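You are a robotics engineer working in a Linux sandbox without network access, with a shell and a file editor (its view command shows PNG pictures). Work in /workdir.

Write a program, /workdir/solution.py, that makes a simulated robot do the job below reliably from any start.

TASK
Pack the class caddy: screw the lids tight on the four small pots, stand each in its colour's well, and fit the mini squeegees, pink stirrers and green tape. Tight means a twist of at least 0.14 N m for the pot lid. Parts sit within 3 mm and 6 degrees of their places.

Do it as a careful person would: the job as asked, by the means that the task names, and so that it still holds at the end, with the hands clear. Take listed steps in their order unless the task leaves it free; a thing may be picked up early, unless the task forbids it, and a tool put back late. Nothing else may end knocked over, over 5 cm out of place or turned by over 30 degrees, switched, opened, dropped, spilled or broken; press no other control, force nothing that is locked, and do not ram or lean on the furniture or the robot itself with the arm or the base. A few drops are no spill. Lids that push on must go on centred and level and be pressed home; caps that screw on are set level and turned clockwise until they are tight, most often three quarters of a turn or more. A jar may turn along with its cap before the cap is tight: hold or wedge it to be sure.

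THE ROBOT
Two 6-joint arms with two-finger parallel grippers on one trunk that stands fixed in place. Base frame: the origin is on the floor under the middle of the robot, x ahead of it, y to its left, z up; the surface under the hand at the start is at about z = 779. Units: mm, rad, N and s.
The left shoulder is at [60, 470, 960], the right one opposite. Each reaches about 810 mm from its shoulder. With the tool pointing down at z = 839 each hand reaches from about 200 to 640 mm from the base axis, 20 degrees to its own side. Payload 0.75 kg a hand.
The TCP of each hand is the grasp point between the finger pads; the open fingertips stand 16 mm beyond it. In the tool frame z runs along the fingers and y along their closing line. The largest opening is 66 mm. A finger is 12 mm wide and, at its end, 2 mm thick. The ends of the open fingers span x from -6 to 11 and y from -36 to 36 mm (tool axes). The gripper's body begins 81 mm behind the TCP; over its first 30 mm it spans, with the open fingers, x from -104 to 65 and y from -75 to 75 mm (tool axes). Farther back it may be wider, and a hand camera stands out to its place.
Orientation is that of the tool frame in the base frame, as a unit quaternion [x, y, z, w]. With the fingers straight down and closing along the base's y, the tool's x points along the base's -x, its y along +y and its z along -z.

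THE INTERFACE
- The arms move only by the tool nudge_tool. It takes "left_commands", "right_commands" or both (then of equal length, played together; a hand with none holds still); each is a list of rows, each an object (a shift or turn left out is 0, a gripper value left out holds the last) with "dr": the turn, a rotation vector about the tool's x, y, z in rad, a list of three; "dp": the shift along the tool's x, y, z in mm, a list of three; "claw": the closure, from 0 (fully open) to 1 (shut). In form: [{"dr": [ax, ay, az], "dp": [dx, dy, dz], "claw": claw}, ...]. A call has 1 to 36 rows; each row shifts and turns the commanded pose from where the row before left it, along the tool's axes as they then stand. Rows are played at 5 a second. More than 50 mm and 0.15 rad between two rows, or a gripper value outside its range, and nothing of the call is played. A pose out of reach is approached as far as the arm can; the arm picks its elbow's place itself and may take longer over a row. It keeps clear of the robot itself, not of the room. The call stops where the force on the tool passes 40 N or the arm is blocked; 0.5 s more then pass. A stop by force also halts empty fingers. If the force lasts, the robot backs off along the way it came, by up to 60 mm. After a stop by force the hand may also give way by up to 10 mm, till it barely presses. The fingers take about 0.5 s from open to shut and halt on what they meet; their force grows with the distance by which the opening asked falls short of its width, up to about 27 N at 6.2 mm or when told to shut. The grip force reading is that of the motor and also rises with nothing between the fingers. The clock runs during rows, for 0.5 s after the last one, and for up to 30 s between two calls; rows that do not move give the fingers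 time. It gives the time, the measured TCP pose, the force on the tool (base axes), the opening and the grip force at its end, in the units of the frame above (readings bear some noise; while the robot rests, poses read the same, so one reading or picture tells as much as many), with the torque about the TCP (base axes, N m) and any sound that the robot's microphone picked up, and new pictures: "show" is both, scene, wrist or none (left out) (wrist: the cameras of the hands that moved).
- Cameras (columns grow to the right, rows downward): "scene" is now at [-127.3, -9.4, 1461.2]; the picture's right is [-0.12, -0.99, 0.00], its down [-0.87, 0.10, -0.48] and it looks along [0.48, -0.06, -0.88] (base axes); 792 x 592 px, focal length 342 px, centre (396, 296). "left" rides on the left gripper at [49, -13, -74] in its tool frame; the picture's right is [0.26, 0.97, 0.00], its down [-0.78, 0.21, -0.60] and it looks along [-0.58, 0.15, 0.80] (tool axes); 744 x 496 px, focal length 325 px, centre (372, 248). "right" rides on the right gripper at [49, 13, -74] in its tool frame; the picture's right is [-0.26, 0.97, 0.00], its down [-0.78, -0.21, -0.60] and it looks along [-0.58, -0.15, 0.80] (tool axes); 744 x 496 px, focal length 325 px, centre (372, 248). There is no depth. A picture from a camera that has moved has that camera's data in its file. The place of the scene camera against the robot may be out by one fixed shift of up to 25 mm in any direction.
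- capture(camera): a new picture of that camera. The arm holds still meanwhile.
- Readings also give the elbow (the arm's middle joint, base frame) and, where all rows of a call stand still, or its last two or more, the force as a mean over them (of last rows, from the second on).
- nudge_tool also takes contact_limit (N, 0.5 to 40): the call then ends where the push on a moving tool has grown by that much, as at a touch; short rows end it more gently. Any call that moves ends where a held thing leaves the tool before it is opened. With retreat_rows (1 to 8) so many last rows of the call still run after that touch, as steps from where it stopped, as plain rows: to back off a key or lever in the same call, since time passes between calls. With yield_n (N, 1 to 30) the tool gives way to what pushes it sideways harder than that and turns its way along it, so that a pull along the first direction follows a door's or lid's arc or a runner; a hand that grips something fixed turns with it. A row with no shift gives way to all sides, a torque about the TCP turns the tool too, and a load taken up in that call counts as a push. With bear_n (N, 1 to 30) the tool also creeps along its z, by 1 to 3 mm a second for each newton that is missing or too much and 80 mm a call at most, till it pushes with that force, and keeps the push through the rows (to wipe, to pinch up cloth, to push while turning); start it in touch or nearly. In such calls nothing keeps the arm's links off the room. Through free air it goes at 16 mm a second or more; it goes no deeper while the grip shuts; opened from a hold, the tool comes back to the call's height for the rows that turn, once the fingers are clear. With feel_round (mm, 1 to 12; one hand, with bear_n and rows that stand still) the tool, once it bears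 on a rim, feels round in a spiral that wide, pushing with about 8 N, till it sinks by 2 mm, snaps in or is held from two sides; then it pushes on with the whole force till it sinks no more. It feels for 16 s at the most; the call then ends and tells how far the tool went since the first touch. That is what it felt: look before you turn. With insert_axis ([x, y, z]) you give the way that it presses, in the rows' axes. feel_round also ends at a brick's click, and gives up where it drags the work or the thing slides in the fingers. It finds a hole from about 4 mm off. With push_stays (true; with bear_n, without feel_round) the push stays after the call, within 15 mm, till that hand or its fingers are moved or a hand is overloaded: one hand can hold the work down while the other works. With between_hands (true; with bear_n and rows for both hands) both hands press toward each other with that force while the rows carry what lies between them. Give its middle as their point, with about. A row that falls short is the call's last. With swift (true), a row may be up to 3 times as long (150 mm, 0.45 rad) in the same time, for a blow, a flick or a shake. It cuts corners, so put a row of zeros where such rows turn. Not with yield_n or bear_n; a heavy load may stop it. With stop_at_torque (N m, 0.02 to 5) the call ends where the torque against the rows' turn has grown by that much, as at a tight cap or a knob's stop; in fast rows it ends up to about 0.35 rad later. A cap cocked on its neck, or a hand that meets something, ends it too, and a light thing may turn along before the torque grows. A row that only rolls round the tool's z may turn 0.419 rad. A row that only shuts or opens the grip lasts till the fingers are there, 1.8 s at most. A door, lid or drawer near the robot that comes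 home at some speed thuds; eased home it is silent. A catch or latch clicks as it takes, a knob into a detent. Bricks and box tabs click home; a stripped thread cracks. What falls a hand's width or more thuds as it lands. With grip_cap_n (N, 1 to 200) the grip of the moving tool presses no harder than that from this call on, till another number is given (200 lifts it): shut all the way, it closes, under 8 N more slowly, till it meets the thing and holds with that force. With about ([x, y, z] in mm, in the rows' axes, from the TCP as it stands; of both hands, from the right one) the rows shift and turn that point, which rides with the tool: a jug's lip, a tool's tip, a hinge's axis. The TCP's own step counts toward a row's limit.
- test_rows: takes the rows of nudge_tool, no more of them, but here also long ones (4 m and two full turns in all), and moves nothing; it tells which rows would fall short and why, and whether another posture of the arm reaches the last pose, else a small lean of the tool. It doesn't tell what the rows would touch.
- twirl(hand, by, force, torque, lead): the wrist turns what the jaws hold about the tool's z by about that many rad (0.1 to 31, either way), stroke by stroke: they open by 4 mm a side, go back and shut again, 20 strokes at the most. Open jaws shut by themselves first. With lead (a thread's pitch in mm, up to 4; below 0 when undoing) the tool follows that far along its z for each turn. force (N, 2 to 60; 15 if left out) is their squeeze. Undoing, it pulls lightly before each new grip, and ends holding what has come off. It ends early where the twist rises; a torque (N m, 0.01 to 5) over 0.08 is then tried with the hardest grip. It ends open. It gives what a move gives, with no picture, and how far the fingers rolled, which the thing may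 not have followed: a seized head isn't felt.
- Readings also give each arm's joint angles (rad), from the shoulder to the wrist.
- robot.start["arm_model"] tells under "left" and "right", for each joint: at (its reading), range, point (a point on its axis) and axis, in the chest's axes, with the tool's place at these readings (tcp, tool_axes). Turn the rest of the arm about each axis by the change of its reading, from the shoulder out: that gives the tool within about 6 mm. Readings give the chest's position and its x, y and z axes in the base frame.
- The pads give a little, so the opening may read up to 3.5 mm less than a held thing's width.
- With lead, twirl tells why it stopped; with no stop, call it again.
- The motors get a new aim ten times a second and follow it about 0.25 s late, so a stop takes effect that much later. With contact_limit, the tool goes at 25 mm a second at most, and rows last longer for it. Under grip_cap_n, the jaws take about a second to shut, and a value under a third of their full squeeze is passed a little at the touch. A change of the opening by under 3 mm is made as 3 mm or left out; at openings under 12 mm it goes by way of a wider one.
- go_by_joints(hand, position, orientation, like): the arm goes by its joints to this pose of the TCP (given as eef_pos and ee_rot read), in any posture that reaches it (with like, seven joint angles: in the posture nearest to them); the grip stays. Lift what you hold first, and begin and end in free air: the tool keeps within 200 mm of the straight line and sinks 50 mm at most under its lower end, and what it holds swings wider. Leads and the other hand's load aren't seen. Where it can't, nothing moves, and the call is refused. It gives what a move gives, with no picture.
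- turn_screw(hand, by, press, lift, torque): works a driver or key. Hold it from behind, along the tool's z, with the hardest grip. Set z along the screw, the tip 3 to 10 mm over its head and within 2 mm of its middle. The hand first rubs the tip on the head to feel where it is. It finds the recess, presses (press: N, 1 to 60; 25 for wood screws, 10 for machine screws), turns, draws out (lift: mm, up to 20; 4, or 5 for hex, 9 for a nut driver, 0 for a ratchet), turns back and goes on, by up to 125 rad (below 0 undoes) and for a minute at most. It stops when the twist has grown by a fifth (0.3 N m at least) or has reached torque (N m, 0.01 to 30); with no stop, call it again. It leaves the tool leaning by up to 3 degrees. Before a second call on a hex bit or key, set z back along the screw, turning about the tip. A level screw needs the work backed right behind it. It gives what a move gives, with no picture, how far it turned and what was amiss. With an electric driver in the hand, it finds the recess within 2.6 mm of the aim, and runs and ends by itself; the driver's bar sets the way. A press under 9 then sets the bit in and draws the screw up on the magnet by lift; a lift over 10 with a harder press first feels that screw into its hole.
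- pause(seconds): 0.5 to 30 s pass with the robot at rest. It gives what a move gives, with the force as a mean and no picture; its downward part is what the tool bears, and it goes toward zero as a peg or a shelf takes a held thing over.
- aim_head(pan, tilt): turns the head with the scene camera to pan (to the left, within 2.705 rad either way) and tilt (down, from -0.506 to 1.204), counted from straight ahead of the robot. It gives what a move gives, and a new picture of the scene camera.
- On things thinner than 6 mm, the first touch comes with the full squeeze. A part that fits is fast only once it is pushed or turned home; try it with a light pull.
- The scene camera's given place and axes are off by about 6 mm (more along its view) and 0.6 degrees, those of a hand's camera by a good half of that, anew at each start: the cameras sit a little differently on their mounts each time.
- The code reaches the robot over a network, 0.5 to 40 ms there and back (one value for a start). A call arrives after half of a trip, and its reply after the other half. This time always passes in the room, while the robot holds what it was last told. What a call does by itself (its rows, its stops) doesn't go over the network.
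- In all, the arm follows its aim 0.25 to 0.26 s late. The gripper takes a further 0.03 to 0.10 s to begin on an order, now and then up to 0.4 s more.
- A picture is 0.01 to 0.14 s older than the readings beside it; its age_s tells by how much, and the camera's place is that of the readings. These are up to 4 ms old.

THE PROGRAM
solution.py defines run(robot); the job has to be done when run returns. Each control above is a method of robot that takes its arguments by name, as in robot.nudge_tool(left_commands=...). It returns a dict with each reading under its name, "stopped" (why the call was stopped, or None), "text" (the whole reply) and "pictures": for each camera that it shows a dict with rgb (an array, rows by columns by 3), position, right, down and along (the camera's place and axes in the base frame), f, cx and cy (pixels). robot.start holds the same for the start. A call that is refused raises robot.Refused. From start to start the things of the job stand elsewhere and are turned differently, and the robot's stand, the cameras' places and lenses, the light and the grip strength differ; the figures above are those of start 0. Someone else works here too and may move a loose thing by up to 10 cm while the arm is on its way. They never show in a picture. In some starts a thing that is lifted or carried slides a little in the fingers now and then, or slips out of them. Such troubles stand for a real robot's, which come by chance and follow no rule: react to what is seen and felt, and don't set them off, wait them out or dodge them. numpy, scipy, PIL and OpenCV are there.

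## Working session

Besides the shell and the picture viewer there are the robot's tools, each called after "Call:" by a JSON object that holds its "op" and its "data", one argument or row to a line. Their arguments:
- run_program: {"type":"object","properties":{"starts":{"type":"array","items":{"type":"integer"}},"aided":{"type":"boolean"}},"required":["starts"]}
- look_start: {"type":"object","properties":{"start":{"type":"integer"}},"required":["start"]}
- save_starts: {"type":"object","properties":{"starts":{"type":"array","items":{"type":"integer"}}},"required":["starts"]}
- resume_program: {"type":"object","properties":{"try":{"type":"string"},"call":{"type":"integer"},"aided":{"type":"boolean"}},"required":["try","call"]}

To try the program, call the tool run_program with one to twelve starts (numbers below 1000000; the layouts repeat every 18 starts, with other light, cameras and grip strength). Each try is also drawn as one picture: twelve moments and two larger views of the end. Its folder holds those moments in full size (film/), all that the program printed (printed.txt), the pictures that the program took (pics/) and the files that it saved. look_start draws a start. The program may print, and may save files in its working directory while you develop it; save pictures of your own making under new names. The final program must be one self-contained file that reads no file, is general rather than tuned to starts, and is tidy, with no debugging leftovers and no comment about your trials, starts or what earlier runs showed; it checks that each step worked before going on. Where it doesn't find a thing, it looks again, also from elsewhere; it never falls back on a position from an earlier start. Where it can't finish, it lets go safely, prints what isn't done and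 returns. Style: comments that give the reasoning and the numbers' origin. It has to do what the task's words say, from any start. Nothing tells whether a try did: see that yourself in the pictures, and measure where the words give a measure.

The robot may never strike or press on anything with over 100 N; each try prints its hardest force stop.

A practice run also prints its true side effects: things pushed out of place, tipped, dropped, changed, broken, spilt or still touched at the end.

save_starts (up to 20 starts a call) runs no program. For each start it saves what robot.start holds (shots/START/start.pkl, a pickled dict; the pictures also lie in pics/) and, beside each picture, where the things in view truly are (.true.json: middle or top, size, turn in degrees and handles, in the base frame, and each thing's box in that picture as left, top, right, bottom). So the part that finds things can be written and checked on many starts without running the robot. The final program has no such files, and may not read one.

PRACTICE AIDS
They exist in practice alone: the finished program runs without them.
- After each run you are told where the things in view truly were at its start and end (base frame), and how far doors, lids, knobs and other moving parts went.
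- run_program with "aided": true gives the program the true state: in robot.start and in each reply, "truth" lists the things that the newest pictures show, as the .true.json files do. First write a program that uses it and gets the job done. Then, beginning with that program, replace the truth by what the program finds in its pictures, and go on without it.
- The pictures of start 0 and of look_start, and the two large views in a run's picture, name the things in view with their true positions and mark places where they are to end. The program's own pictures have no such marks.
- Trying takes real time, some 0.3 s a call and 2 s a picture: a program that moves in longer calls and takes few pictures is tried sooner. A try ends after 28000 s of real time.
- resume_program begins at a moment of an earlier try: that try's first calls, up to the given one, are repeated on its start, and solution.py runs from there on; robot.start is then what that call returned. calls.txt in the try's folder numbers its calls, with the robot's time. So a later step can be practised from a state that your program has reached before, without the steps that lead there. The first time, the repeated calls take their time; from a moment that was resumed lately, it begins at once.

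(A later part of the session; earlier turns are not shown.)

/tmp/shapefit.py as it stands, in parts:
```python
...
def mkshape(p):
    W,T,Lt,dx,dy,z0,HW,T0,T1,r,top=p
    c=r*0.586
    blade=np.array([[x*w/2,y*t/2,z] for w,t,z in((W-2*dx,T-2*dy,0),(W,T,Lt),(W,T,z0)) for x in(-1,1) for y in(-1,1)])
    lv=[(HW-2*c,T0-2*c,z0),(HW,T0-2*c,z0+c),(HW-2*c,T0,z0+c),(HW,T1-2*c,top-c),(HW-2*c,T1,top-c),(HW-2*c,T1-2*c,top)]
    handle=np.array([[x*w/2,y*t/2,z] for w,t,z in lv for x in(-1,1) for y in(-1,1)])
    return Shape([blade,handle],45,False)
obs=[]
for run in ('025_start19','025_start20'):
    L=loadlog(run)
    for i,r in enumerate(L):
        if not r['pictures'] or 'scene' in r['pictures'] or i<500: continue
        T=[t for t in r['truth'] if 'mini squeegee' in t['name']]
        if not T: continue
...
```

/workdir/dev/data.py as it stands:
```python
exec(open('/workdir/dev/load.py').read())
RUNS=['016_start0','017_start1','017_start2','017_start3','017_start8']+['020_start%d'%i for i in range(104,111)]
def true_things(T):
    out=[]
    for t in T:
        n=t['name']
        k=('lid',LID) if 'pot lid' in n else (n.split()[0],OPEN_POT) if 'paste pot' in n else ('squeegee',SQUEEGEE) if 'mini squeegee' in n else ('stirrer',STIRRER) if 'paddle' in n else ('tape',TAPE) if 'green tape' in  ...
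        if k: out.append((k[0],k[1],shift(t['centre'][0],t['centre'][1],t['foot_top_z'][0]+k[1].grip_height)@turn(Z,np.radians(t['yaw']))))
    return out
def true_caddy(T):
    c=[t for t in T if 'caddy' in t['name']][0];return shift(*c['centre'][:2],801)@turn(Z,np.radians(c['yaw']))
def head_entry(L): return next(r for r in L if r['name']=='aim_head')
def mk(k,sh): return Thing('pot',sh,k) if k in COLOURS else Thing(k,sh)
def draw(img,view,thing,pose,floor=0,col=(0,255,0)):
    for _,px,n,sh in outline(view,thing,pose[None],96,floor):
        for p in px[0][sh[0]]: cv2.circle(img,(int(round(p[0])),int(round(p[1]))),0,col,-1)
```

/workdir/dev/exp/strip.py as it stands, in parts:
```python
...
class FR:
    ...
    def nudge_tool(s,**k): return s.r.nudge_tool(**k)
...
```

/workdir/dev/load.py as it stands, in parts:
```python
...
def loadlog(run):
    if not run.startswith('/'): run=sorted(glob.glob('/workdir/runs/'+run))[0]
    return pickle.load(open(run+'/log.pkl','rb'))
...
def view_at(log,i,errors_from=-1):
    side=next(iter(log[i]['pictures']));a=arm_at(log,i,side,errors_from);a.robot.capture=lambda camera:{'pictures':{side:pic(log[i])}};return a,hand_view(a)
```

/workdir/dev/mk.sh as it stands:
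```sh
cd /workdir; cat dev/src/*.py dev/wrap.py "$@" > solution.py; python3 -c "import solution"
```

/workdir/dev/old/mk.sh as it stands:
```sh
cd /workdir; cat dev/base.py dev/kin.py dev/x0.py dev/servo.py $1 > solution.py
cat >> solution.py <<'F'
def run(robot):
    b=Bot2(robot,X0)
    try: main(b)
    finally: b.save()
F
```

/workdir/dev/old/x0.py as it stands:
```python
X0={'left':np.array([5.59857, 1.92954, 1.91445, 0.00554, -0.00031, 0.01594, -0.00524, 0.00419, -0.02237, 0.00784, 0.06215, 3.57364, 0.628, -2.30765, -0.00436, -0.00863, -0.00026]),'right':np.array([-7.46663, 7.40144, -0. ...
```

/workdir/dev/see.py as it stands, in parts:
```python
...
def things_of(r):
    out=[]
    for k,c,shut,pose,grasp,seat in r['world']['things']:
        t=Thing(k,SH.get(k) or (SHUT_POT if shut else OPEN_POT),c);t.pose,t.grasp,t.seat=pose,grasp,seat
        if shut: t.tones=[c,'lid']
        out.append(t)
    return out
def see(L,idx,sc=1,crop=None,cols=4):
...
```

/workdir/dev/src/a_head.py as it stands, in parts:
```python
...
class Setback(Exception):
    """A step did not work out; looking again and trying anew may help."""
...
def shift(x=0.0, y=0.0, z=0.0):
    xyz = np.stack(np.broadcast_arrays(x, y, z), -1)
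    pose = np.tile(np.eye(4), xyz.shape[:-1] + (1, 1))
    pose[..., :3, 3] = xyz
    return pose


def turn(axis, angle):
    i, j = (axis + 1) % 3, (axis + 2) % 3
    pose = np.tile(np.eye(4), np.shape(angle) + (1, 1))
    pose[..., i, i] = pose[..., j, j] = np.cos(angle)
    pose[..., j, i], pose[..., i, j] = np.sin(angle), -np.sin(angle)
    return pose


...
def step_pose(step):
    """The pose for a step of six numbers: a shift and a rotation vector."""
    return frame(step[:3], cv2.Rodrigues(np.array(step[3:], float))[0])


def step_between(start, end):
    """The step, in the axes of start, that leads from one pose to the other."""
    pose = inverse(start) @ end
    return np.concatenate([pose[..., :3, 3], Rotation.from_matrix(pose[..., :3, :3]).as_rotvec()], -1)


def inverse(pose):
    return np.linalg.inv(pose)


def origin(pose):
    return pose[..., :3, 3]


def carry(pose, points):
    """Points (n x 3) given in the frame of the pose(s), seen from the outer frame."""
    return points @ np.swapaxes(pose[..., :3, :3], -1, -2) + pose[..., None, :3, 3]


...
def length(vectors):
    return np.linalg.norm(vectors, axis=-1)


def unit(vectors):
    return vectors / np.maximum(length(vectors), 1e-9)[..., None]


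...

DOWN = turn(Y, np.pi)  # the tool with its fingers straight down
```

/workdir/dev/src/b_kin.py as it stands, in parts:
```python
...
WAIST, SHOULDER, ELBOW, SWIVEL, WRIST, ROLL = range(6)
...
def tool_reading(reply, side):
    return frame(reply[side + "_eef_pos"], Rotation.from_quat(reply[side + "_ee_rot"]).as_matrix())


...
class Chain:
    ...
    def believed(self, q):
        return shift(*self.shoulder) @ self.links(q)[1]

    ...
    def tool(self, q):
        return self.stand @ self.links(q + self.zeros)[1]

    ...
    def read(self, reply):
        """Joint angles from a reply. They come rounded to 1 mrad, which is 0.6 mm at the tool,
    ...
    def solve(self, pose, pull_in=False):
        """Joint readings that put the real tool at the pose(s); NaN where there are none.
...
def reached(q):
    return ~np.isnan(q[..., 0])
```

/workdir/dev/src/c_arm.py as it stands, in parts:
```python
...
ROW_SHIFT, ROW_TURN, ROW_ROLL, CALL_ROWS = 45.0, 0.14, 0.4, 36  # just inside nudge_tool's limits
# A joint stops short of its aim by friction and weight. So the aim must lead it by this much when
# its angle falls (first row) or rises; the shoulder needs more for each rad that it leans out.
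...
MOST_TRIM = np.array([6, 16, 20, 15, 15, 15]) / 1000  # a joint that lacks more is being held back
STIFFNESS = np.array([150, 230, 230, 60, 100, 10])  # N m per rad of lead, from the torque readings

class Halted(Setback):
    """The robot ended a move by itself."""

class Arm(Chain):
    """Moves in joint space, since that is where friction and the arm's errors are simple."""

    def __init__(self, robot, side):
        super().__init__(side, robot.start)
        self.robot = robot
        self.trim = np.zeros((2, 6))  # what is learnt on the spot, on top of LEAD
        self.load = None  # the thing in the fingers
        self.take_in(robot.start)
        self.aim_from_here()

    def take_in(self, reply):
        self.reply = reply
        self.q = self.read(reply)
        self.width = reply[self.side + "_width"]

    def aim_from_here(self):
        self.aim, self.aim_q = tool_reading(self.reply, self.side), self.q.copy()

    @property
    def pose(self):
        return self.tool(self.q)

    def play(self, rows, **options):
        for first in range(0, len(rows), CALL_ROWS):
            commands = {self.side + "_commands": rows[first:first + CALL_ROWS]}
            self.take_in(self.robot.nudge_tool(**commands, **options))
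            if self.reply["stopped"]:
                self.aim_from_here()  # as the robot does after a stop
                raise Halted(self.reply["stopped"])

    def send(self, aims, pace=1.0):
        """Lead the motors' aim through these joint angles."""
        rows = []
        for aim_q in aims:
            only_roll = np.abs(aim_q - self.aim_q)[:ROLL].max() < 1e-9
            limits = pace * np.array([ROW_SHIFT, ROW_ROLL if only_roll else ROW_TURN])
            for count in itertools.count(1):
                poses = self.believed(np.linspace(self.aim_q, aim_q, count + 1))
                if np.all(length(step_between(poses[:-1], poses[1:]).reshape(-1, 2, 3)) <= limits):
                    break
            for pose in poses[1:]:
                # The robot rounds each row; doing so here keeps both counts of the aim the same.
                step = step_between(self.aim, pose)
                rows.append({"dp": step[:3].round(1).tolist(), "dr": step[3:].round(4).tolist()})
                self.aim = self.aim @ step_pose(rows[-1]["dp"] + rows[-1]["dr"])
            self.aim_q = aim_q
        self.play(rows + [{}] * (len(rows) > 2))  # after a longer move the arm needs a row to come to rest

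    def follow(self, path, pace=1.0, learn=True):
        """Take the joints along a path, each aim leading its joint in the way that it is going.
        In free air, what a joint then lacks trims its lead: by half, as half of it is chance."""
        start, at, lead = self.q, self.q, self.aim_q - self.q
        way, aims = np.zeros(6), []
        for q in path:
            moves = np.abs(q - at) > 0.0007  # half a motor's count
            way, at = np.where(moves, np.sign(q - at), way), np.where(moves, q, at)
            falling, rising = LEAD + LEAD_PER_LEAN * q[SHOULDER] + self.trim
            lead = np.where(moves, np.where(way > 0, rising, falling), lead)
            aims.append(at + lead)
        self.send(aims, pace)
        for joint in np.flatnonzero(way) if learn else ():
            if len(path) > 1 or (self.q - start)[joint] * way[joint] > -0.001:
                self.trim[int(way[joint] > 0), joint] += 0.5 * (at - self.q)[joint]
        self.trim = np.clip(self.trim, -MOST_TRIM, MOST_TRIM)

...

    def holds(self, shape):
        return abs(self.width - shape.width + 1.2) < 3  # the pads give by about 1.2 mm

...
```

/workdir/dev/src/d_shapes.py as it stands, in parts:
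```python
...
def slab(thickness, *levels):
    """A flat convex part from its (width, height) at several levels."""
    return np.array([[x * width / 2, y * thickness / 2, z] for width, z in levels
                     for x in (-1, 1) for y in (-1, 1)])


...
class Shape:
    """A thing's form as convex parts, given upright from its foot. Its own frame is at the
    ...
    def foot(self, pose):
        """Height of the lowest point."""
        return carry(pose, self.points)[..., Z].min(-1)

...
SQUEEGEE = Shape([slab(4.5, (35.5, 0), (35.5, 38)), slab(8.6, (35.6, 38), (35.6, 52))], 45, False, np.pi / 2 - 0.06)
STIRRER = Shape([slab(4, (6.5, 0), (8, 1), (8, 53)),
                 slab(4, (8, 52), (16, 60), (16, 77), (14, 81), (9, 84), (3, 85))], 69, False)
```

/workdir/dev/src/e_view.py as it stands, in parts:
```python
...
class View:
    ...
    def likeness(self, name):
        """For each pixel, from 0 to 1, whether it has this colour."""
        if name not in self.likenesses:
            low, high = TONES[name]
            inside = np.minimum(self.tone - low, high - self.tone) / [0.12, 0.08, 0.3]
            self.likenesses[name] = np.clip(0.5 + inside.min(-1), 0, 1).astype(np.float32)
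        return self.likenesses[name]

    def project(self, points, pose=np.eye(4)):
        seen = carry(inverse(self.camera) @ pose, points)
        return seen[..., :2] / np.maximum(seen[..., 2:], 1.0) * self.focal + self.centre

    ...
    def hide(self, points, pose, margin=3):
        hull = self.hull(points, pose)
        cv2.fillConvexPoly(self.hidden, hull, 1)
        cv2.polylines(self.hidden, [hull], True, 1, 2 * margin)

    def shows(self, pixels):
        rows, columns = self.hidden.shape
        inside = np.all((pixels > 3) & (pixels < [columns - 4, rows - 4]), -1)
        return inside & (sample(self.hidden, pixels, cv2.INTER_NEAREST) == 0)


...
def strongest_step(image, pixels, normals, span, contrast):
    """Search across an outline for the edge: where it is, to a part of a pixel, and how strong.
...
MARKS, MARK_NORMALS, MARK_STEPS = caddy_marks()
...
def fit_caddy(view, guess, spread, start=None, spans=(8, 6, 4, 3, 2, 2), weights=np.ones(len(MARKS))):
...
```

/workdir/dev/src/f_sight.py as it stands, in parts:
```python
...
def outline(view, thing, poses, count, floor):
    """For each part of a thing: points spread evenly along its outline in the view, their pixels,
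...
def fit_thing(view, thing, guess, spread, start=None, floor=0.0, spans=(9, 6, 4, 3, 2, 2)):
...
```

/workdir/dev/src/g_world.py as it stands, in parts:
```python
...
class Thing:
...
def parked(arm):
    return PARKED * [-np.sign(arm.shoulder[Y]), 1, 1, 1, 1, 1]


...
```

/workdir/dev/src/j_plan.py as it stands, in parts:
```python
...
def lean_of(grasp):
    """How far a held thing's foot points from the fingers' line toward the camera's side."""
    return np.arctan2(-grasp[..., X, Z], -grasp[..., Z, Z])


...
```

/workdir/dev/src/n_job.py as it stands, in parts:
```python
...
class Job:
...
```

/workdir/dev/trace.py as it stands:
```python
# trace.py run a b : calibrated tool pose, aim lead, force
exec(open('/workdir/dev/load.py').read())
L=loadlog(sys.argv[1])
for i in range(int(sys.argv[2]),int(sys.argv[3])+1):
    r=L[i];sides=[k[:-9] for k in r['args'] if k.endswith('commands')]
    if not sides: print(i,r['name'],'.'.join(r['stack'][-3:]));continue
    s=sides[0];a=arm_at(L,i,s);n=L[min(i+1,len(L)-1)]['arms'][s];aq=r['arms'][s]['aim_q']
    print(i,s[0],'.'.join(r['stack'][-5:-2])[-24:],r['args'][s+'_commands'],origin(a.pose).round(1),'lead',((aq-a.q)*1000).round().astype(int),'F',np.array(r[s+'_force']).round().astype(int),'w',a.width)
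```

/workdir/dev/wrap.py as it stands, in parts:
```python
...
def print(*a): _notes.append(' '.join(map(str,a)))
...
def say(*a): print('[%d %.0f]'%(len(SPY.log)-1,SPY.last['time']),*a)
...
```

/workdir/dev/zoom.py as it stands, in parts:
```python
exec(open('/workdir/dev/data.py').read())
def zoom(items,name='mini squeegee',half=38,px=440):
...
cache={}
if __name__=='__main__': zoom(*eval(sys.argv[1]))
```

```bash
cd /workdir; cat > /tmp/range.py <<'E'
src=open('/tmp/shapefit.py').read()
exec(src[:src.index('obs=[]')]);exec(open('/workdir/dev/see.py').read().split("def see")[0].split("\n",2)[2])
SQ=mkshape([36.0,4.5,4,1,1,38,35.2,8.6,8.6,1.5,52])
ST=Shape([slab(4, (8, 0), (8, 53)),STIRRER.parts[1]+[0,0,69]],69,False)
for run in ('025_start19','025_start20'):
    L=loadlog(run);print(run,{s:L[-1]['arms'][s]['errors'].round(3) for s in('left','right')})
    for i,r in enumerate(L):
        if not r['pictures'] or r['stack'][-3:-1]!=['run','look'] or i<300: continue
        a,v=view_at(L,i);TH=things_of(L[i+1]);held=[t for t in TH if t.grasp is not None and abs(a.width-t.shape.width)<5][0]
        held.shape={'squeegee':SQ,'stirrer':ST}.get(held.kind,held.shape)
        g=a.pose@held.grasp;f=fit_thing(v,held,g,[3,3,3,0.06,0.012,0.012])
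        nm={'squeegee':'mini sq','stirrer':'paddle','tape':'green tape','pot':'pot lid'}[held.kind]
        t=min([t for t in r['truth'] if nm in t['name']],key=lambda t:length(t['centre']-origin(g)))
        cen=carry(f.pose,np.array([[0,0,{'squeegee':-19,'stirrer':-26.5}.get(held.kind,0)]]))[0]
        ray=unit(cen-origin(v.camera));d=cen-t['centre']
        v.hide(held.shape.points,f.pose)
        for x in TH:
            if x.pose is not None and x.grasp is None: v.hide(x.shape.points,x.pose)
        C=true_caddy(r['truth']);foot=carry(inverse(C)@f.pose,np.array([[0,0,-held.shape.grip_height]]))[0]*[1,1,0]
        w=0.2+1/(1+np.square(length(MARKS[:,:2]-foot[:2])/25))
        fc=fit_caddy(v,C,[5,5,5,0.004,0.004,0.02],L[i+1]['world']['caddy'],(4,3,2,2),w)
        dc=carry(fc.pose,foot[None])[0]-carry(C,foot[None])[0]
        J=np.eye(6);cov=np.linalg.inv(fc.information+np.diag(1/np.square([5,5,5,0.004,0.004,0.02])))
        print(i,a.side[0],held.kind[:4],'part',d.round(1),'ray %.1f'%(d@ray),'sup %.2f'%f.support,'| caddy',dc.round(1),'ray %.1f'%(dc@ray),'n',fc.count,'sz %.1f'%cov[2,2]**.5,'| rel',(d-dc).round(1),'q',a.q[:3].round(2))
E
python3 /tmp/range.py
```

```text
025_start19 {'left': array([-0.13,  4.61, -1.22,  0.  , -0.  ,  0.03, -0.01, -0.01, -0.11, -0.01,  0.02, -0.43,  3.38, -1.65, -0.  , -0.  , -0.  ]), 'right': array([ 1.16, -3.44, -0.65,  0.  , -0.01, -0.02,  0.01, -0.  ,  0.05, -0.01,  0.02,  2.13,  4.54,  6.24,  0.  , -0.  , -0.  ])}
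416 l pot part [ 3.7 -0.7  0.9] ray 1.0 sup 0.58 | caddy [ 4.3 -1.   0.3] ray 2.0 n 141 sz 0.3 | rel [-0.6  0.3  0.7] q [-0.89  0.88  0.87]
455 l pot part [ 5.2 -0.9  0.8] ray -1.6 sup 0.94 | caddy [ 5.1 -0.7 -0.4] ray -0.4 n 83 sz 0.3 | rel [ 0.1 -0.1  1.2] q [-0.91  0.88  0.91]
494 l pot part [ 4.6 -0.7  0.6] ray -0.8 sup 0.78 | caddy [ 5.  -0.3 -0.1] ray -0.2 n 108 sz 0.4 | rel [-0.4 -0.4  0.7] q [-0.94  0.93  0.92]
547 r pot part [ 4.  -2.1  0.6] ray -0.4 sup 0.74 | caddy [ 4.  -1.4  0.1] ray 0.4 n 106 sz 0.4 | rel [ 0.  -0.7  0.5] q [0.71 0.59 1.38]
576 r sque part [ 3.5 -0.6 -0.1] ray 3.2 sup 0.95 | caddy [ 4.2 -1.   0.3] ray 3.7 n 52 sz 0.6 | rel [-0.7  0.4 -0.5] q [1.05 1.05 0.68]
627 r sque part [ 3.8 -0.6  0.6] ray 2.5 sup 0.99 | caddy [ 3.  -0.5  0.5] ray 2.0 n 66 sz 0.4 | rel [ 0.9 -0.   0.2] q [0.94 0.92 0.85]
654 r stir part [ 6.3 -2.3 -3.7] ray 5.9 sup 0.96 | caddy [ 3.4 -1.1  0.9] ray 0.5 n 52 sz 0.8 | rel [ 2.9 -1.2 -4.6] q [0.67 0.83 0.83]
683 r stir part [ 4.6 -0.8  1.5] ray -0.1 sup 0.96 | caddy [ 3.6 -1.1 -0. ] ray 1.1 n 50 sz 0.8 | rel [1.  0.3 1.5] q [0.59 0.85 0.8 ]
701 r stir part [ 4.8 -1.3 -1.8] ray 3.4 sup 0.82 | caddy [ 3.7 -1.   0.5] ray 0.9 n 42 sz 1.0 | rel [ 1.1 -0.3 -2.3] q [0.6  0.76 0.97]
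726 r stir part [ 5.3 -1.8 -3.4] ray 5.2 sup 0.95 | caddy [ 3.9 -1.2 -0.6] ray 2.1 n 40 sz 1.3 | rel [ 1.4 -0.6 -2.8] q [0.62 0.73 1.02]
746 r stir part [ 5.5 -1.3 -3.7] ray 5.6 sup 0.95 | caddy [ 3.8 -0.9  0.4] ray 1.1 n 42 sz 1.0 | rel [ 1.8 -0.4 -4.2] q [0.61 0.73 1.01]
772 r stir part [ 6.3 -2.6 -5.3] ray 7.6 sup 1.00 | caddy [ 3.7 -1.2  0. ] ray 1.5 n 42 sz 1.0 | rel [ 2.6 -1.5 -5.3] q [0.62 0.7  1.06]
811 r tape part [ 4.  -1.  -0.2] ray -0.1 sup 1.00 | caddy [ 3.9 -0.6  0.5] ray -0.8 n 72 sz 0.4 | rel [ 0.1 -0.4 -0.7] q [0.67 0.88 0.89]
831 r tape part [ 4.5 -1.3  0.4] ray -0.7 sup 1.00 | caddy [ 3.9 -0.6  0.6] ray -1.0 n 58 sz 0.5 | rel [ 0.6 -0.7 -0.2] q [0.66 0.86 0.93]
025_start20 {'left': array([-0.4 , -0.84,  0.7 ,  0.01, -0.01, -0.01,  0.01, -0.  ,  0.04,  0.  ,  0.02, -0.74,  0.26,  0.92,  0.  , -0.  , -0.  ]), 'right': array([ 1.  ,  1.42, -1.98, -0.  ,  0.  ,  0.01, -0.01,  0.  , -0.02,  0.  ,  0.02, -1.55, -1.05,  0.62,  0.  , -0.  , -0.  ])}
350 l pot part [-0.6  2.1  0.8] ray -1.5 sup 0.61 | caddy [-0.   1.1 -0.5] ray 0.1 n 86 sz 0.4 | rel [-0.6  1.1  1.3] q [-0.66  0.78  1.05]
381 l pot part [-0.5  2.1  0.8] ray -1.8 sup 0.68 | caddy [0.1 1.7 0.3] ray -1.0 n 143 sz 0.3 | rel [-0.5  0.4  0.5] q [-0.72  0.88  0.88]
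437 r pot part [-0.9  0.6  0.4] ray -0.5 sup 0.92 | caddy [0.1 1.5 0.3] ray 0.6 n 160 sz 0.2 | rel [-0.9 -0.9  0.1] q [0.78 0.91 0.85]
470 r pot part [-0.2  1.2  0.1] ray 0.2 sup 0.72 | caddy [ 0.   1.4 -0.2] ray 0.6 n 86 sz 0.4 | rel [-0.2 -0.2  0.2] q [0.72 0.83 0.95]
522 l sque part [0.3 1.3 0.4] ray 0.4 sup 0.98 | caddy [-0.2  1.   0.9] ray -0.3 n 76 sz 0.4 | rel [ 0.5  0.3 -0.5] q [-0.78  0.72  1.33]
589 l sque part [-0.2  2.1  0.1] ray 0.2 sup 0.97 | caddy [-0.5  1.2  0.8] ray -0.6 n 37 sz 0.6 | rel [ 0.3  0.9 -0.7] q [-0.84  0.86  1.04]
605 l sque part [-0.4  1.  -0.2] ray -0.1 sup 1.00 | caddy [-0.5  1.1  0.9] ray -0.7 n 41 sz 0.6 | rel [ 0.1 -0.1 -1.1] q [-0.82  0.87  0.99]
621 l sque part [-0.4  1.3 -0.2] ray 0.0 sup 1.00 | caddy [-0.4  0.9  0.8] ray -0.6 n 39 sz 0.5 | rel [ 0.   0.4 -1. ] q [-0.81  0.87  0.99]
637 l sque part [-0.4  1.   0.1] ray -0.2 sup 1.00 | caddy [-0.6  1.   1. ] ray -0.8 n 38 sz 0.6 | rel [ 0.2 -0.1 -0.9] q [-0.81  0.87  0.98]
676 r stir part [1.8 1.2 0.3] ray 1.3 sup 1.00 | caddy [-0.6  1.2  0.3] ray -0.7 n 45 sz 0.8 | rel [ 2.4 -0.   0.1] q [0.8  0.94 0.76]
713 r stir part [ 2.7  1.3 -0.8] ray 2.5 sup 0.97 | caddy [-1.1  1.2  0.9] ray -1.4 n 27 sz 1.1 | rel [ 3.7  0.2 -1.7] q [0.73 0.9  0.77]
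726 r stir part [ 2.7  0.9 -1.1] ray 2.8 sup 0.98 | caddy [-1.2  1.3  0.9] ray -1.5 n 35 sz 1.2 | rel [ 3.9 -0.5 -2. ] q [0.73 0.86 0.86]
740 r stir part [ 2.8  1.3 -1. ] ray 2.8 sup 0.96 | caddy [-1.2  1.3  1. ] ray -1.6 n 32 sz 1.2 | rel [ 4.   0.1 -2. ] q [0.73 0.85 0.88]
754 r stir part [ 2.2  1.4 -1.4] ray 2.6 sup 0.97 | caddy [-0.2  1.7  0.7] ray -0.6 n 31 sz 1.2 | rel [ 2.4 -0.4 -2.1] q [0.72 0.86 0.86]
768 r stir part [ 1.8  1.6 -0.4] ray 1.6 sup 1.00 | caddy [-0.4  1.8  1.1] ray -1.0 n 33 sz 1.2 | rel [ 2.2 -0.2 -1.5] q [0.73 0.88 0.81]
805 r tape part [0.7 2.  0.2] ray 0.9 sup 1.00 | caddy [-0.   1.7  0.3] ray 0.2 n 30 sz 0.5 | rel [ 0.7  0.4 -0.1] q [0.82 1.08 0.61]
```

```bash
cd /workdir; cat > dev/shapefit.py <<'E'
exec(open('/workdir/dev/data.py').read())
def mkst(p):
    W,T,z0,z1,HW,zc,top=p
    arc=[(HW*np.cos(a),zc+(top-zc)*np.sin(a)) for a in np.radians([0,22.5,45,67.5,90])]
    return Shape([slab(T,(W,0),(W,z0+1)),slab(T,(W,z0),(HW,z1),*arc)],69,False)
def mksq(p):
    W,T,Lt,dx,dy,z0,HW,T0,r,top=p
    c=r*0.586
    P=lambda lv:np.array([[x*w/2,y*t/2,z] for w,t,z in lv for x in(-1,1) for y in(-1,1)])
    return Shape([P(((W-2*dx,T-2*dy,0),(W,T,Lt),(W,T,z0))),P([(HW-2*c,T0-2*c,z0),(HW,T0-2*c,z0+c),(HW-2*c,T0,z0+c),(HW,T0-2*c,top-c),(HW-2*c,T0,top-c),(HW-2*c,T0-2*c,top)])],45,False)
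def common_offset(L):
    return np.mean([origin(L[i+1]['world']['caddy'])-origin(true_caddy(r['truth'])) for i,r in enumerate(L[:-1]) if r['name']=='aim_head' and i>60 and L[i+1]['world']['caddy'] is not None],0)
def gather(runs,kind,shape):
    obs=[];nm,up={'stirrer':('paddle',26.5),'squeegee':('mini sq',19)}[kind]
    for run in runs:
        L=loadlog(run);off=common_offset(L);print(run,off)
        for i,r in enumerate(L):
            if not r['pictures'] or 'scene' in r['pictures'] or i<300: continue
            T=[t for t in r['truth'] if nm in t['name']]
            if not T: continue
            a,v=view_at(L,i)
            for t in T:
                c=t['centre']+off;pc=carry(inverse(v.camera),c[None])[0]
                if pc[2]>170 or not v.shows(v.project(c[None]))[0]: continue
                floor=0
                if t['foot_top_z'][0]<801 and t['tilt']<20: floor=809.5 if t['foot_top_z'][0]<784.5 else 802.5
                th=Thing(kind,shape);fits=[]
                for s in (1,-1):
                    g=shift(*c)@turn(Z,np.radians(t['yaw']))@turn(X,s*np.radians(t['tilt']))@shift(z=up)
                    f=fit_thing(v,th,g,SP,floor=floor);fits.append((f.support-0.02*length(step_between(g,f.pose)[:3]),f,g))
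                _,f,g=max(fits,key=lambda x:x[0])
                if f.support>0.6 and f.count>60: obs.append(dict(v=v,g=g,pose=f.pose,floor=floor,tag=(run[-2:],i,t['tilt']),held=a.width<shape.width+1 and length(origin(a.pose)-c)<45,a=a,im=np.dstack([v.colour,cv2.GaussianBlur(v.likeness(kind),(0,0),1.5)])))
    return obs
SP=[1,1,1,0.01,0.015,0.015]
def cost(obs,kind,shape,keep=False):
    th=Thing(kind,shape);tot=0
    for o in obs:
        f=fit_thing(o['v'],th,o['g'],SP,o['pose'],o['floor'],spans=(2,2))
        if keep: o['pose']=f.pose
        ms=[]
        for part in outline(o['v'],th,f.pose[None],96,o['floor']):
            pts,px,n,sh=(c[0] for c in part)
            e,s=strongest_step(o['im'],px,n,3,lambda st:length(st[...,:3])*np.sqrt(np.clip(4*st[...,3],0,1)))
            ms.append(np.where(s>3,np.sum((px-e)*n,-1),3)[sh])
        tot+=np.mean(np.log1p((np.concatenate(ms)/0.5)**2))+0.03*np.sum((step_between(o['g'],f.pose)/SP)**2)
    return tot/len(obs)
def report(obs,kind,shape):
    R=[]
    for o in obs:
        if not o['held'] or o['floor']: continue
        f=fit_thing(o['v'],Thing(kind,shape),o['g'],[3,3,3,0.06,0.012,0.012],o['pose'],o['floor']);foot=np.array([[0,0,-shape.grip_height]])
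        sg=np.sign(o['g'][:3,1]@(origin(o['g'])-origin(o['v'].camera)))
        R.append([*(carry(inverse(o['g'])@f.pose,foot)-foot)[0]*[sg,sg,1],np.degrees(step_between(o['g'],f.pose)[3])*sg,f.support,lean_of(inverse(o['a'].pose)@o['g'])])
    R=np.array(R)
    for nm,m in(('straight',R[:,5]<0.25),('leaned',R[:,5]>=0.25)):
        if m.any(): print('  ',nm,m.sum(),'foot,lean,support mean',R[m].mean(0)[:5],'sd',R[m].std(0)[:5])
if __name__=='__main__':
    kind=sys.argv[1];mk_,p={'stirrer':(mkst,[8,4,52,60,16,77,85.]),'squeegee':(mksq,[36.0,4.5,4,1,1,38,35.2,8.6,1.5,52])}[kind];p=np.array(p)
    obs=gather(sys.argv[2:],kind,mk_(p));print(len(obs));report(obs,kind,{'stirrer':STIRRER,'squeegee':SQUEEGEE}[kind]);report(obs,kind,mk_(p))
    best=cost(obs,kind,mk_(p),True)
    for step in (0.4,0.2,0.2,0.1,0.1):
        for k in range(len(p)):
            for s in (1,-1):
                ok=False
                while True:
                    q=p.copy();q[k]+=s*step;c=cost(obs,kind,mk_(q))
                    if c<best-1e-4: p,best,ok=q,c,True
                    else: break
                if ok: break
        best=cost(obs,kind,mk_(p),True);print(step,p,best,flush=True)
    report(obs,kind,mk_(p))
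E
(python3 dev/shapefit.py stirrer 025_start19 025_start20 > /tmp/st.txt &  python3 dev/shapefit.py squeegee 025_start19 025_start20 > /tmp/sq.txt; wait); cat /tmp/st.txt /tmp/sq.txt
```

```text
025_start19 [ 4. -1.  0.]
025_start20 [0.05 1.27 0.  ]
41
   leaned 14 foot,lean,support mean [-0.04  1.6  -0.6  -0.43  0.97] sd [0.22 0.42 0.57 0.39 0.02]
   leaned 14 foot,lean,support mean [-0.07  1.43 -0.33 -0.4   0.97] sd [0.22 0.4  0.54 0.41 0.02]
0.4 [ 8.   3.6 52.  60.  15.6 78.6 85. ] 0.44083274748582457
0.2 [ 7.8  3.8 52.2 60.2 15.6 78.4 85. ] 0.41647843144812874
0.2 [ 7.8  3.8 52.2 60.2 15.6 78.4 85. ] 0.42282472622728184
0.1 [ 7.9  3.8 52.2 60.2 15.7 78.4 85. ] 0.41369563592172287
0.1 [ 7.9  3.8 52.2 60.2 15.6 78.8 85. ] 0.4092827417988344
   leaned 14 foot,lean,support mean [-0.08  1.17 -0.1   0.22  0.98] sd [0.23 0.35 0.44 0.42 0.01]
025_start19 [ 4. -1.  0.]
025_start20 [0.05 1.27 0.  ]
41
   straight 1 foot,lean,support mean [ 0.02  3.83 -0.95  3.37  1.  ] sd [0. 0. 0. 0. 0.]
   leaned 19 foot,lean,support mean [-0.02  1.4   0.41  5.8   0.86] sd [0.45 0.55 0.5  0.73 0.03]
   straight 1 foot,lean,support mean [-0.02  0.6  -1.16 -0.39  1.  ] sd [0. 0. 0. 0. 0.]
   leaned 19 foot,lean,support mean [-0.05  0.63  0.03  1.37  0.98] sd [0.53 0.52 0.44 0.94 0.02]
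0.4 [36.   4.5  4.4  1.   1.4 38.4 35.2  8.2  1.5 52. ] 0.2676464280728688
0.2 [36.   4.3  4.8  1.   1.6 38.6 35.4  8.2  1.7 52. ] 0.24783251388921618
0.2 [36.   4.3  5.   1.   1.6 38.8 35.4  8.2  1.7 52. ] 0.2451228781366061
0.1 [36.   4.3  5.   1.   1.6 38.9 35.4  8.2  1.7 52. ] 0.2445383079357852
0.1 [36.   4.3  5.   1.   1.6 38.9 35.4  8.2  1.7 52. ] 0.24683408845635404
   straight 1 foot,lean,support mean [-0.03  2.11 -0.39  1.21  1.  ] sd [0. 0. 0. 0. 0.]
   leaned 19 foot,lean,support mean [-0.04 -0.11  0.02 -0.19  0.99] sd [0.51 0.52 0.45 0.96 0.01]
```

```bash
cd /workdir; cp -r dev/src dev/old/src_025; python3 - <<'E'
p='dev/src/c_arm.py';s=open(p).read()
a=s.index('# A joint stops short');b=s.index('STIFFNESS =')
s=s[:a]+'''# A joint sags under weight and stops short by friction, so its aim must lead it (rad). Both are
# measured in free air: upright (first row), and what is added for each rad of the shoulder's lean.
SAG = np.array([[0, -11, -8, 0, 0, 0], [0, -9, 0, 0, 0, 0]]) / 1000
FRICTION = np.array([[2.5, 10, 6, 3, 5, 2.5], [0, 7, 0, 0, 0, 0]]) / 1000
'''+s[b:]
a=s.index('class Arm(Chain)');b=s.index('    def send(')
s=s[:a]+'''class Arm(Chain):
    """Moves in joint space, since that is where friction and the arm's errors are simple."""

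    def __init__(self, robot, side):
        super().__init__(side, robot.start)
        self.robot = robot
        self.trim = np.zeros(6)  # what is learnt on the spot, on top of the lead
        self.load = None  # the thing in the fingers
        self.take_in(robot.start)
        self.aim_from_here()

    def take_in(self, reply):
        self.reply = reply
        self.q = self.read(reply)
        self.width = reply[self.side + "_width"]

    @property
    def pose(self):
        return self.tool(self.q)

    def lead(self, q, way):
        """For joints that are falling (way -1), at rest (0) or rising (1)."""
        return np.dot([1, q[SHOULDER]], SAG + way * FRICTION) + self.trim

    def aim_from_here(self):
        self.aim, self.aim_q = tool_reading(self.reply, self.side), self.q.copy()

    def agree_on_aim(self):
        """Rows count from the robot's own aim, which it never tells. go_by_joints sets it outright."""
        aim_q = self.q + self.lead(self.q, 0)
        aim = self.believed(aim_q)
        self.take_in(self.robot.go_by_joints(hand=self.side, position=origin(aim).tolist(),
                                             orientation=Rotation.from_matrix(aim[:3, :3]).as_quat().tolist(),
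                                             like=self.reply[self.side + "_joint angles"]))
        self.aim, self.aim_q = aim, aim_q

    def play(self, rows):
        for first in range(0, len(rows), CALL_ROWS):
            self.take_in(self.robot.nudge_tool(**{self.side + "_commands": rows[first:first + CALL_ROWS]}))
            if self.reply["stopped"] or "out of reach" in self.reply["text"]:
                self.aim_from_here()  # near enough to back off by
                raise Halted(self.reply["stopped"] or f"the {self.side} hand fell short of its aim")

'''+s[b:]
a=s.index('    def follow(');b=s.index('    def holds(')
s=s[:a]+'''    def follow(self, path, pace=1.0):
        """Take the joints along a path, each aim leading its joint in the way that it is going."""
        at, lead, aims = self.q, self.aim_q - self.q, []
        for q in path:
            moves = np.abs(q - at) > 0.0007  # half a motor's count
            at, lead = np.where(moves, q, at), np.where(moves, self.lead(q, np.sign(q - at)), lead)
            aims.append(at + lead)
        self.send(aims, pace)

    def line(self, start, end):
        """Joint angles along a straight line, a row apart at a gentle pace."""
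        step = step_between(start, end)
        count = int(max(length(step[:3]) / ROW_SHIFT, length(step[3:]) / ROW_TURN) / GENTLE) + 1
        path = self.solve(np.array([start @ step_pose(step * i / count) for i in range(count + 1)]))
        if not reached(path).all():
            raise Setback(f"the {self.side} arm does not reach there")
        return path

    def slide(self, pose):
        """Move the tool along a straight line, to within a few mm."""
        self.follow(self.line(self.pose, pose)[1:])

    def approach(self, start, end, rehearsals=2):
        """Move the tool from one pose to another, to within a mm. Friction leaves each joint
        anywhere in a band about its aim, so the aim first visits both edges of that band, which
        pins the joint down. Rehearsing this at the start, in free air, tells what the lead lacks."""
        path = self.line(start, end)
        way = np.where(path[-1] - path[0] > -0.001, 1, -1)

        def pinning():
            return [path[0] + self.lead(path[0], edge * way) for edge in (-1, -1, 1, 1)]

        for count in range(rehearsals):
            self.send(pinning(), GENTLE)
            if length(origin(self.pose) - origin(start)) > 12:
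                raise Setback(f"something holds the {self.side} hand back")
            self.trim += (path[0] - self.q) / (count + 1)  # the mean, as each call errs by 0.6 mm
        self.send(pinning() + [q + self.lead(q, way) for q in path[1:]])

'''+s[b:]
s=s.replace("# A joint sags under","GENTLE = 0.35  # the share of these limits at which a hand moves close to things\n# A joint sags under")
open(p,'w').write(s)
E
cat > dev/exp/pin.py <<'E'
def main(robot):
    j=Job(robot);w=j.world;rng=np.random.default_rng(1);out=[]
    for a in w.arms: a.agree_on_aim();a.follow([parked(a)])
    for a in w.arms:
        sg=np.sign(a.shoulder[Y])
        poses=[shift(440,sg*30,930)@turn(Z,0.3)@DOWN, shift(300,sg*200,930)@turn(Z,-sg*1.5)@DOWN, shift(560,sg*20,950)@turn(Z,0)@turn(Y,-0.7)@DOWN,shift(330,sg*330,930)@DOWN,shift(400,sg*100,930)@turn(Z,sg*0.6)@turn(Y,0.4)@DOWN]
        for k,p in enumerate(poses):
            if not reached(a.solve(p)): continue
            a.trim[:]=0;a.follow([a.solve(shift(z=12)@p)]);e0=origin(a.pose)-origin(shift(z=12)@p)
            a.approach(p,shift(z=-12)@p,0);e1=origin(a.pose)-origin(shift(z=-12)@p)
            E=[];F=[]
            for n in range(5):
                a.approach(p,shift(z=-12)@p,2 if n==0 else 0);E.append(origin(a.pose)-origin(shift(z=-12)@p))
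                if n==0: tr=a.trim.copy()
                a.slide(shift(z=-22)@p);F.append(origin(a.pose)-origin(shift(z=-22)@p))
            a.slide(shift(z=20)@p);e2=origin(a.pose)-origin(shift(z=20)@p)
            say(a.side,k,'q',a.q,'travel',e0.round(1),'untrimmed',e1.round(1),'trim',(tr*1000).round(),'up',e2.round(1))
            print('      approach mean',np.mean(E,0),'sd',np.std(E,0,ddof=1),'slide on mean',np.mean(F,0),'sd',np.std(F,0,ddof=1))
        a.trim[:]=0;a.follow([parked(a)])
E
sh dev/mk.sh dev/exp/pin.py
```

```text
(no output)
```

Call:
{"op": "run_program", "data": {
  "starts": [19],
  "aided": true
}}

```text
start 19: the program ran to its end; ended at 138 s after 96 calls; force stops 0; side effects: none; picture: runs/028_start19/film.png
truly, at the start (base frame, mm): class caddy middle [465.0, -65.0, 800.0], turned -90.0 degrees; red paste pot middle [334.0, 108.0, 797.0], turned -61.0 degrees; yellow paste pot middle [480.0, 191.0, 797.0], turned -166.0 degrees; white paste pot middle [347.0, 184.0, 797.0], turned 91.0 degrees; blue paste pot middle [461.0, 118.0, 797.0], turned -71.0 degrees; mini squeegee middle [383.0, -259.0, 810.0], turned -94.0 degrees; paddle stirrer middle [379.0, -316.0, 826.0], turned -94.0 degrees; mini squeegee middle [433.0, -263.0, 810.0], turned -94.0 degrees; paddle stirrer middle [428.0, -320.0, 826.0], turned -94.0 degrees; green tape roll middle [547.0, -300.0, 787.0], turned 97.0 degrees; pot lid middle [315.0, 6.0, 785.0], turned 123.0 degrees; pot lid middle [331.0, -161.0, 785.0], turned -115.0 degrees; pot lid middle [305.0, -301.0, 785.0], turned 82.0 degrees; pot lid middle [449.0, -395.0, 785.0], turned -136.0 degrees; drying block middle [406.0, -285.0, 793.0], turned -94.0 degrees
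truly, at the end (base frame, mm): class caddy middle [465.0, -65.0, 800.0], turned -90.0 degrees; red paste pot middle [334.0, 108.0, 797.0], turned -61.0 degrees; yellow paste pot middle [480.0, 191.0, 797.0], turned -166.0 degrees; white paste pot middle [347.0, 184.0, 797.0], turned 91.0 degrees; blue paste pot middle [461.0, 118.0, 797.0], turned -71.0 degrees; mini squeegee middle [383.0, -259.0, 810.0], turned -94.0 degrees; paddle stirrer middle [379.0, -316.0, 826.0], turned -94.0 degrees; mini squeegee middle [433.0, -263.0, 810.0], turned -94.0 degrees; paddle stirrer middle [428.0, -320.0, 826.0], turned -94.0 degrees; green tape roll middle [547.0, -300.0, 787.0], turned 97.0 degrees; pot lid middle [315.0, 6.0, 785.0], turned 123.0 degrees; pot lid middle [331.0, -161.0, 785.0], turned -115.0 degrees; pot lid middle [305.0, -301.0, 785.0], turned 82.0 degrees; pot lid middle [449.0, -395.0, 785.0], turned -136.0 degrees; drying block middle [406.0, -285.0, 793.0], turned -94.0 degrees
setbacks 0 not done 0
```

```bash
cd /workdir; cat runs/028_start19/notes.txt
```

```text
[19 27] left 1 q [-0.85  0.07  1.85 -0.    1.22  0.65] travel [-2.2  1.1 -3. ] untrimmed [ 0.1  0.6 -0.1] trim [-3. -1. -8. -1.  6. -5.] up [-0.4 -0.9  1.5]
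      approach mean [ 1.32 -1.33  2.61] sd [1.23 1.19 1.35] slide on mean [ 1.02 -2.24  2.74] sd [0.57 0.85 0.77]
[34 48] left 3 q [-0.48 -0.11  2.08 -0.    1.18 -0.48] travel [2.8 0.  0.8] untrimmed [ 2.9 -0.6  1.3] trim [-3. -5.  3. -0.  4. -5.] up [-2.2  0.4 -1.3]
      approach mean [-0.32  0.23  1.11] sd [0.76 0.79 0.82] slide on mean [-0.17 -0.25  1.55] sd [0.77 0.4  1.11]
[49 70] left 4 q [-0.68  0.6   1.09 -0.39  1.57 -1.26] travel [-2.8 -1.2 -0.4] untrimmed [ 1.9 -0.9 -1.1] trim [-2. -9.  1. -5.  4. -7.] up [-2.9  1.6  3.1]
      approach mean [-0.35  0.47  2.89] sd [0.99 1.03 1.63] slide on mean [ 0.02 -0.04  3.79] sd [0.53 0.53 0.95]
[65 93] right 1 q [ 0.85  0.07  1.86 -0.    1.21 -0.65] travel [ 2.3  1.5 -2.3] untrimmed [1.5 0.2 0.7] trim [-1. -3. -3. -1.  2.  1.] up [-0.5  0.   0.1]
      approach mean [1.83 1.48 2.15] sd [1.03 0.83 0.72] slide on mean [1.18 0.98 2.77] sd [0.79 0.8  0.62]
[80 115] right 3 q [ 0.48 -0.11  2.07 -0.    1.18  0.48] travel [ 0.5  1.8 -1.3] untrimmed [0.2 2.3 0.8] trim [-5. -5. -1.  1.  1. -7.] up [0.6 0.2 1.1]
      approach mean [1.98 0.79 2.12] sd [0.75 1.2  0.63] slide on mean [1.99 0.9  2.  ] sd [0.74 1.2  0.72]
[95 136] right 4 q [0.67 0.61 1.08 0.38 1.58 1.25] travel [-1.6 -0.7 -1.4] untrimmed [ 0.2  0.2 -1.8] trim [-0. -5. -7.  2.  5.  1.] up [ 0.9 -2.6  1.9]
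      approach mean [1.63 0.65 2.65] sd [1.14 1.29 0.9 ] slide on mean [1.94 0.19 2.61] sd [0.6  1.14 1.37]
[96 138] end; cpu 0 pictures 3
```

```bash
cd /workdir; python3 dev/trace.py 028_start19 5 34 | cut -c1-170;  python3 dev/trace.py 028_start19 51 65 | cut -c1-170; cat dev/exp/aim.py
```

```text
5 l run.main.follow 11 [297.8 201.1 939. ] lead [ -2   1 -16   0   5   4] F [-2  3  0] w 66.0
6 l run.main.approach 6 [300.1 200.6 917.9] lead [ 1 -1 -2  3 -6  3] F [ 2 -1  6] w 66.0
7 l run.main.approach 6 [299.4 201.8 927.4] lead [  2  -1 -12   0   2  -2] F [0 1 2] w 66.0
8 l run.main.approach 5 [301.2 200.2 930. ] lead [-2 -4 -8  3 -1 -4] F [-2  3  2] w 66.0
9 l run.main.approach 6 [300.9 198.3 920.8] lead [ 0  0 -3  4 -2  3] F [ 1 -2  5] w 66.0
10 l main.slide.follow 1 [301.  198.3 910.6] lead [ 0  0 -4  3 -1  3] F [ 1 -2  5] w 66.0
11 l run.main.approach 6 [300.7 198.9 919.3] lead [ 0 -2 -5  2 -1  4] F [ 3 -1  5] w 66.0
12 l main.slide.follow 1 [301.5 197.9 909.8] lead [ 0 -4 -1  2 -2  4] F [ 1 -2  5] w 66.0
13 l run.main.approach 6 [300.  196.9 920.5] lead [ 5 -2 -1  2 -2  1] F [ 0 -1  5] w 66.0
14 l main.slide.follow 1 [300.6 196.5 910.9] lead [ 5 -2  1  2 -2  0] F [ 2 -2  5] w 66.0
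15 l run.main.approach 6 [301.9 200.  922.8] lead [ -4   7  -4   2  -4 -10] F [2 0 6] w 66.0
16 l main.slide.follow 1 [300.4 198.7 911.9] lead [-4  6 -6  2 -1 -8] F [ 2 -1  4] w 66.0
17 l run.main.approach 6 [303.2 199.3 919.7] lead [-5 -5  0  0 -2  0] F [2 0 4] w 66.0
18 l main.slide.follow 1 [301.7 197.4 910.5] lead [-6 -6  5 -1 -8 -4] F [ 1 -1  4] w 66.0
19 l main.slide.follow 4 [299.6 199.1 951.5] lead [ -3 -23 -17   2   5  -3] F [ 1  0 -7] w 66.0
20 l run.main.follow 12 [332.8 330.  942.8] lead [ -2 -23   5   1  -3  -8] F [ 9 -4  1] w 66.0
21 l run.main.approach 6 [332.9 329.4 919.3] lead [  0  -7  10   3 -10  -5] F [2 0 5] w 66.0
22 l run.main.approach 6 [331.5 330.  929.1] lead [ 0 -6  1  3 -2 -3] F [ 2 -2  4] w 66.0
23 l run.main.approach 5 [330.8 330.2 930.5] lead [-2 -5  1  3  0 -1] F [2 0 4] w 66.0
24 l run.main.approach 6 [329.4 330.4 918.7] lead [-2 -4  2  4 -6  0] F [ 1 -2  4] w 66.0
25 l main.slide.follow 1 [330.  330.2 909.6] lead [-6 -2  3  3 -6 -2] F [2 0 5] w 66.0
26 l run.main.approach 6 [330.  330.6 919.1] lead [-2 -4  4  3 -7 -6] F [ 1 -1  5] w 66.0
27 l main.slide.follow 1 [330.2 329.3 909.9] lead [ -4  -5   8   3 -11  -7] F [ 2 -1  5] w 66.0
28 l run.main.approach 6 [329.9 331.3 919.9] lead [ -4  -2   4   3 -10  -7] F [2 0 5] w 66.0
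29 l main.slide.follow 1 [330.  330.1 910.6] lead [ -6  -3   7   3 -13  -9] F [2 0 5] w 66.0
30 l run.main.approach 6 [328.5 329.2 919.9] lead [ 4  0  2  3 -8  2] F [ 2 -1  6] w 66.0
31 l main.slide.follow 1 [328.5 329.4 910. ] lead [ 4  1  1  1 -8  3] F [ 1 -1  4] w 66.0
32 l run.main.approach 6 [330.5 329.8 918. ] lead [-1 -8  3  3 -2 -2] F [ 0 -1  6] w 66.0
33 l main.slide.follow 1 [330.5 329.7 907.7] lead [ -1 -10   4   3  -3  -2] F [ 2 -1  5] w 66.0
34 l main.slide.follow 4 [327.8 330.4 948.7] lead [  0 -24 -16   5   7  -4] F [ 0 -1 -8] w 66.0
51 r run.main.follow 11 [ 302.3 -198.5  939.7] lead [ 6 -9  1  0  5  2] F [1 1 5] w 66.0
52 r run.main.approach 6 [ 301.5 -199.8  918.7] lead [ 5 -3  2  3 -6  8] F [1 1 4] w 66.0
53 r run.main.approach 6 [ 300.3 -199.6  927.9] lead [ 2 -6 -4  3  1  3] F [ 0 -2  2] w 66.0
54 r run.main.approach 5 [ 298.1 -201.   930.4] lead [ 2 -3 -6  0 -7  5] F [-2 -1  2] w 66.0
55 r run.main.approach 6 [ 300.9 -198.2  920. ] lead [ 1 -3  0  0 -2  2] F [2 2 5] w 66.0
56 r main.slide.follow 1 [ 300.6 -199.2  910.9] lead [-1  1 -1  0 -6 -3] F [1 1 5] w 66.0
57 r run.main.approach 6 [ 300.8 -198.6  919.6] lead [ 1 -4  0  2 -4 -1] F [2 2 5] w 66.0
58 r main.slide.follow 1 [ 300.1 -199.2  911.5] lead [-4  3 -1  1 -8 -4] F [1 1 4] w 66.0
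59 r run.main.approach 6 [ 301.8 -199.9  921.3] lead [ 5 -1  3  2 -9  4] F [1 1 4] w 66.0
60 r main.slide.follow 1 [ 301.7 -200.   910.7] lead [ 5 -1  1  2 -8  4] F [1 1 4] w 66.0
61 r run.main.approach 6 [ 303.2 -197.7  920.2] lead [ 5 -8  8  0 -4  6] F [2 1 4] w 66.0
62 r main.slide.follow 1 [ 301.9 -197.8  910.9] lead [ 0 -5  7 -1 -7 -3] F [1 2 5] w 66.0
63 r run.main.approach 6 [ 302.4 -198.2  919.6] lead [ 4 -6  3  2 -1  1] F [2 1 4] w 66.0
64 r main.slide.follow 1 [ 301.6 -198.9  909.8] lead [ 3 -5  3  2 -6 -1] F [1 2 4] w 66.0
65 r main.slide.follow 4 [ 299.5 -200.   950.1] lead [  0 -24 -18   3   8  -3] F [ 0  0 -7] w 66.0
def main(robot):
    arms=[Arm(robot,s) for s in('left','right')];w=World(arms);w.set_caddy(shift(438,44)@turn(Z,-1.6))
    for a in arms: w.park(a)
    a=arms[0]
    q0=np.array([-0.9,0.3,1.5,-0.2,1.5,0.3]);way=np.array([1,-1,-1,1,1,1.])
    def series(name,step,n,rows=1,tail=1,**k):
        a.send([q0-way*0.08]);a.send([q0]);E=[]
        for i in range(n):
            P=a.believed(np.linspace(a.aim_q,a.aim_q+way*step,rows+1));S=step_between(P[:-1],P[1:])
            a.aim_q=a.aim_q+way*step;a.aim=P[-1]
            a.play([{'dp':s[:3].tolist(),'dr':s[3:].tolist()} for s in S]+[{}]*tail,**k)
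            m=tool_reading(a.reply,'left');E.append(np.r_[origin(m)-origin(a.aim),(a.q-a.aim_q)*1000])
        E=np.array(E);t=np.arange(n);R=E-np.polyval(np.polyfit(t,E,2)[:,None,:],t[:,None])
        print(name,step,'std',R.std(0),'\n    waist',E[:,3].round(1),'\n    z',E[:,2].round(1))
    series('zero',0,10)
    series('a',0.0003,16);series('b',0.001,16);series('c',0.003,16);series('d',0.01,16)
    series('rows5',0.003,16,rows=5);series('notail',0.003,16,tail=0);series('contact',0.003,16,contact_limit=30)
```

```bash
cd /workdir; cat > dev/exp/pin.py <<'E'
def main(robot):
    j=Job(robot);w=j.world;rng=np.random.default_rng(1);out=[]
    for a in w.arms: a.agree_on_aim();a.follow([parked(a)])
    a=w.arms[1];sg=-1
    for p in (shift(300,sg*200,930)@turn(Z,-sg*1.5)@DOWN,shift(400,sg*100,930)@turn(Z,sg*0.6)@turn(Y,0.4)@DOWN,shift(530,sg*40,940)@turn(Z,0.6)@turn(Y,-0.6)@DOWN):
        path=a.line(p,shift(z=-12)@p);way=np.where(path[-1]-path[0]>-0.001,1,-1);a.follow([path[0]]);say('q',a.q,way)
        E=lambda e,q=path[0]:q+a.lead(q,e*way)
        down=[E(1,q) for q in path[1:]]
        for name,aims in (('e1',[E(-1),E(-1),E(1),E(1)]+down),('e2',[E(-2),E(-2),E(1),E(1)]+down),('e3',[E(-3),E(-3),E(1),E(1)]+down),('e2 rehearse',[E(-2),E(-2),E(1),E(1)]),('e3 rehearse',[E(-3),E(-3),E(1),E(1)]),('e3 hold',[E(-3)]*3+[E(1)]*3+down*4),('plain',None)):
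            R=[]
            for n in range(14):
                if aims is None: a.slide(p);a.slide(shift(z=-12)@p)
                else: a.send(aims)
                tgt=path[0] if 'reh' in name else path[-1]
                R.append(np.r_[origin(a.pose)-origin(a.tool(tgt)),(tgt-a.q)*1000])
            print('  %-12s'%name,'mean',np.mean(R,0).round(1),'sd',np.std(R,0,ddof=1).round(1))
E
sh dev/mk.sh dev/exp/pin.py
```

```text
(no output)
```

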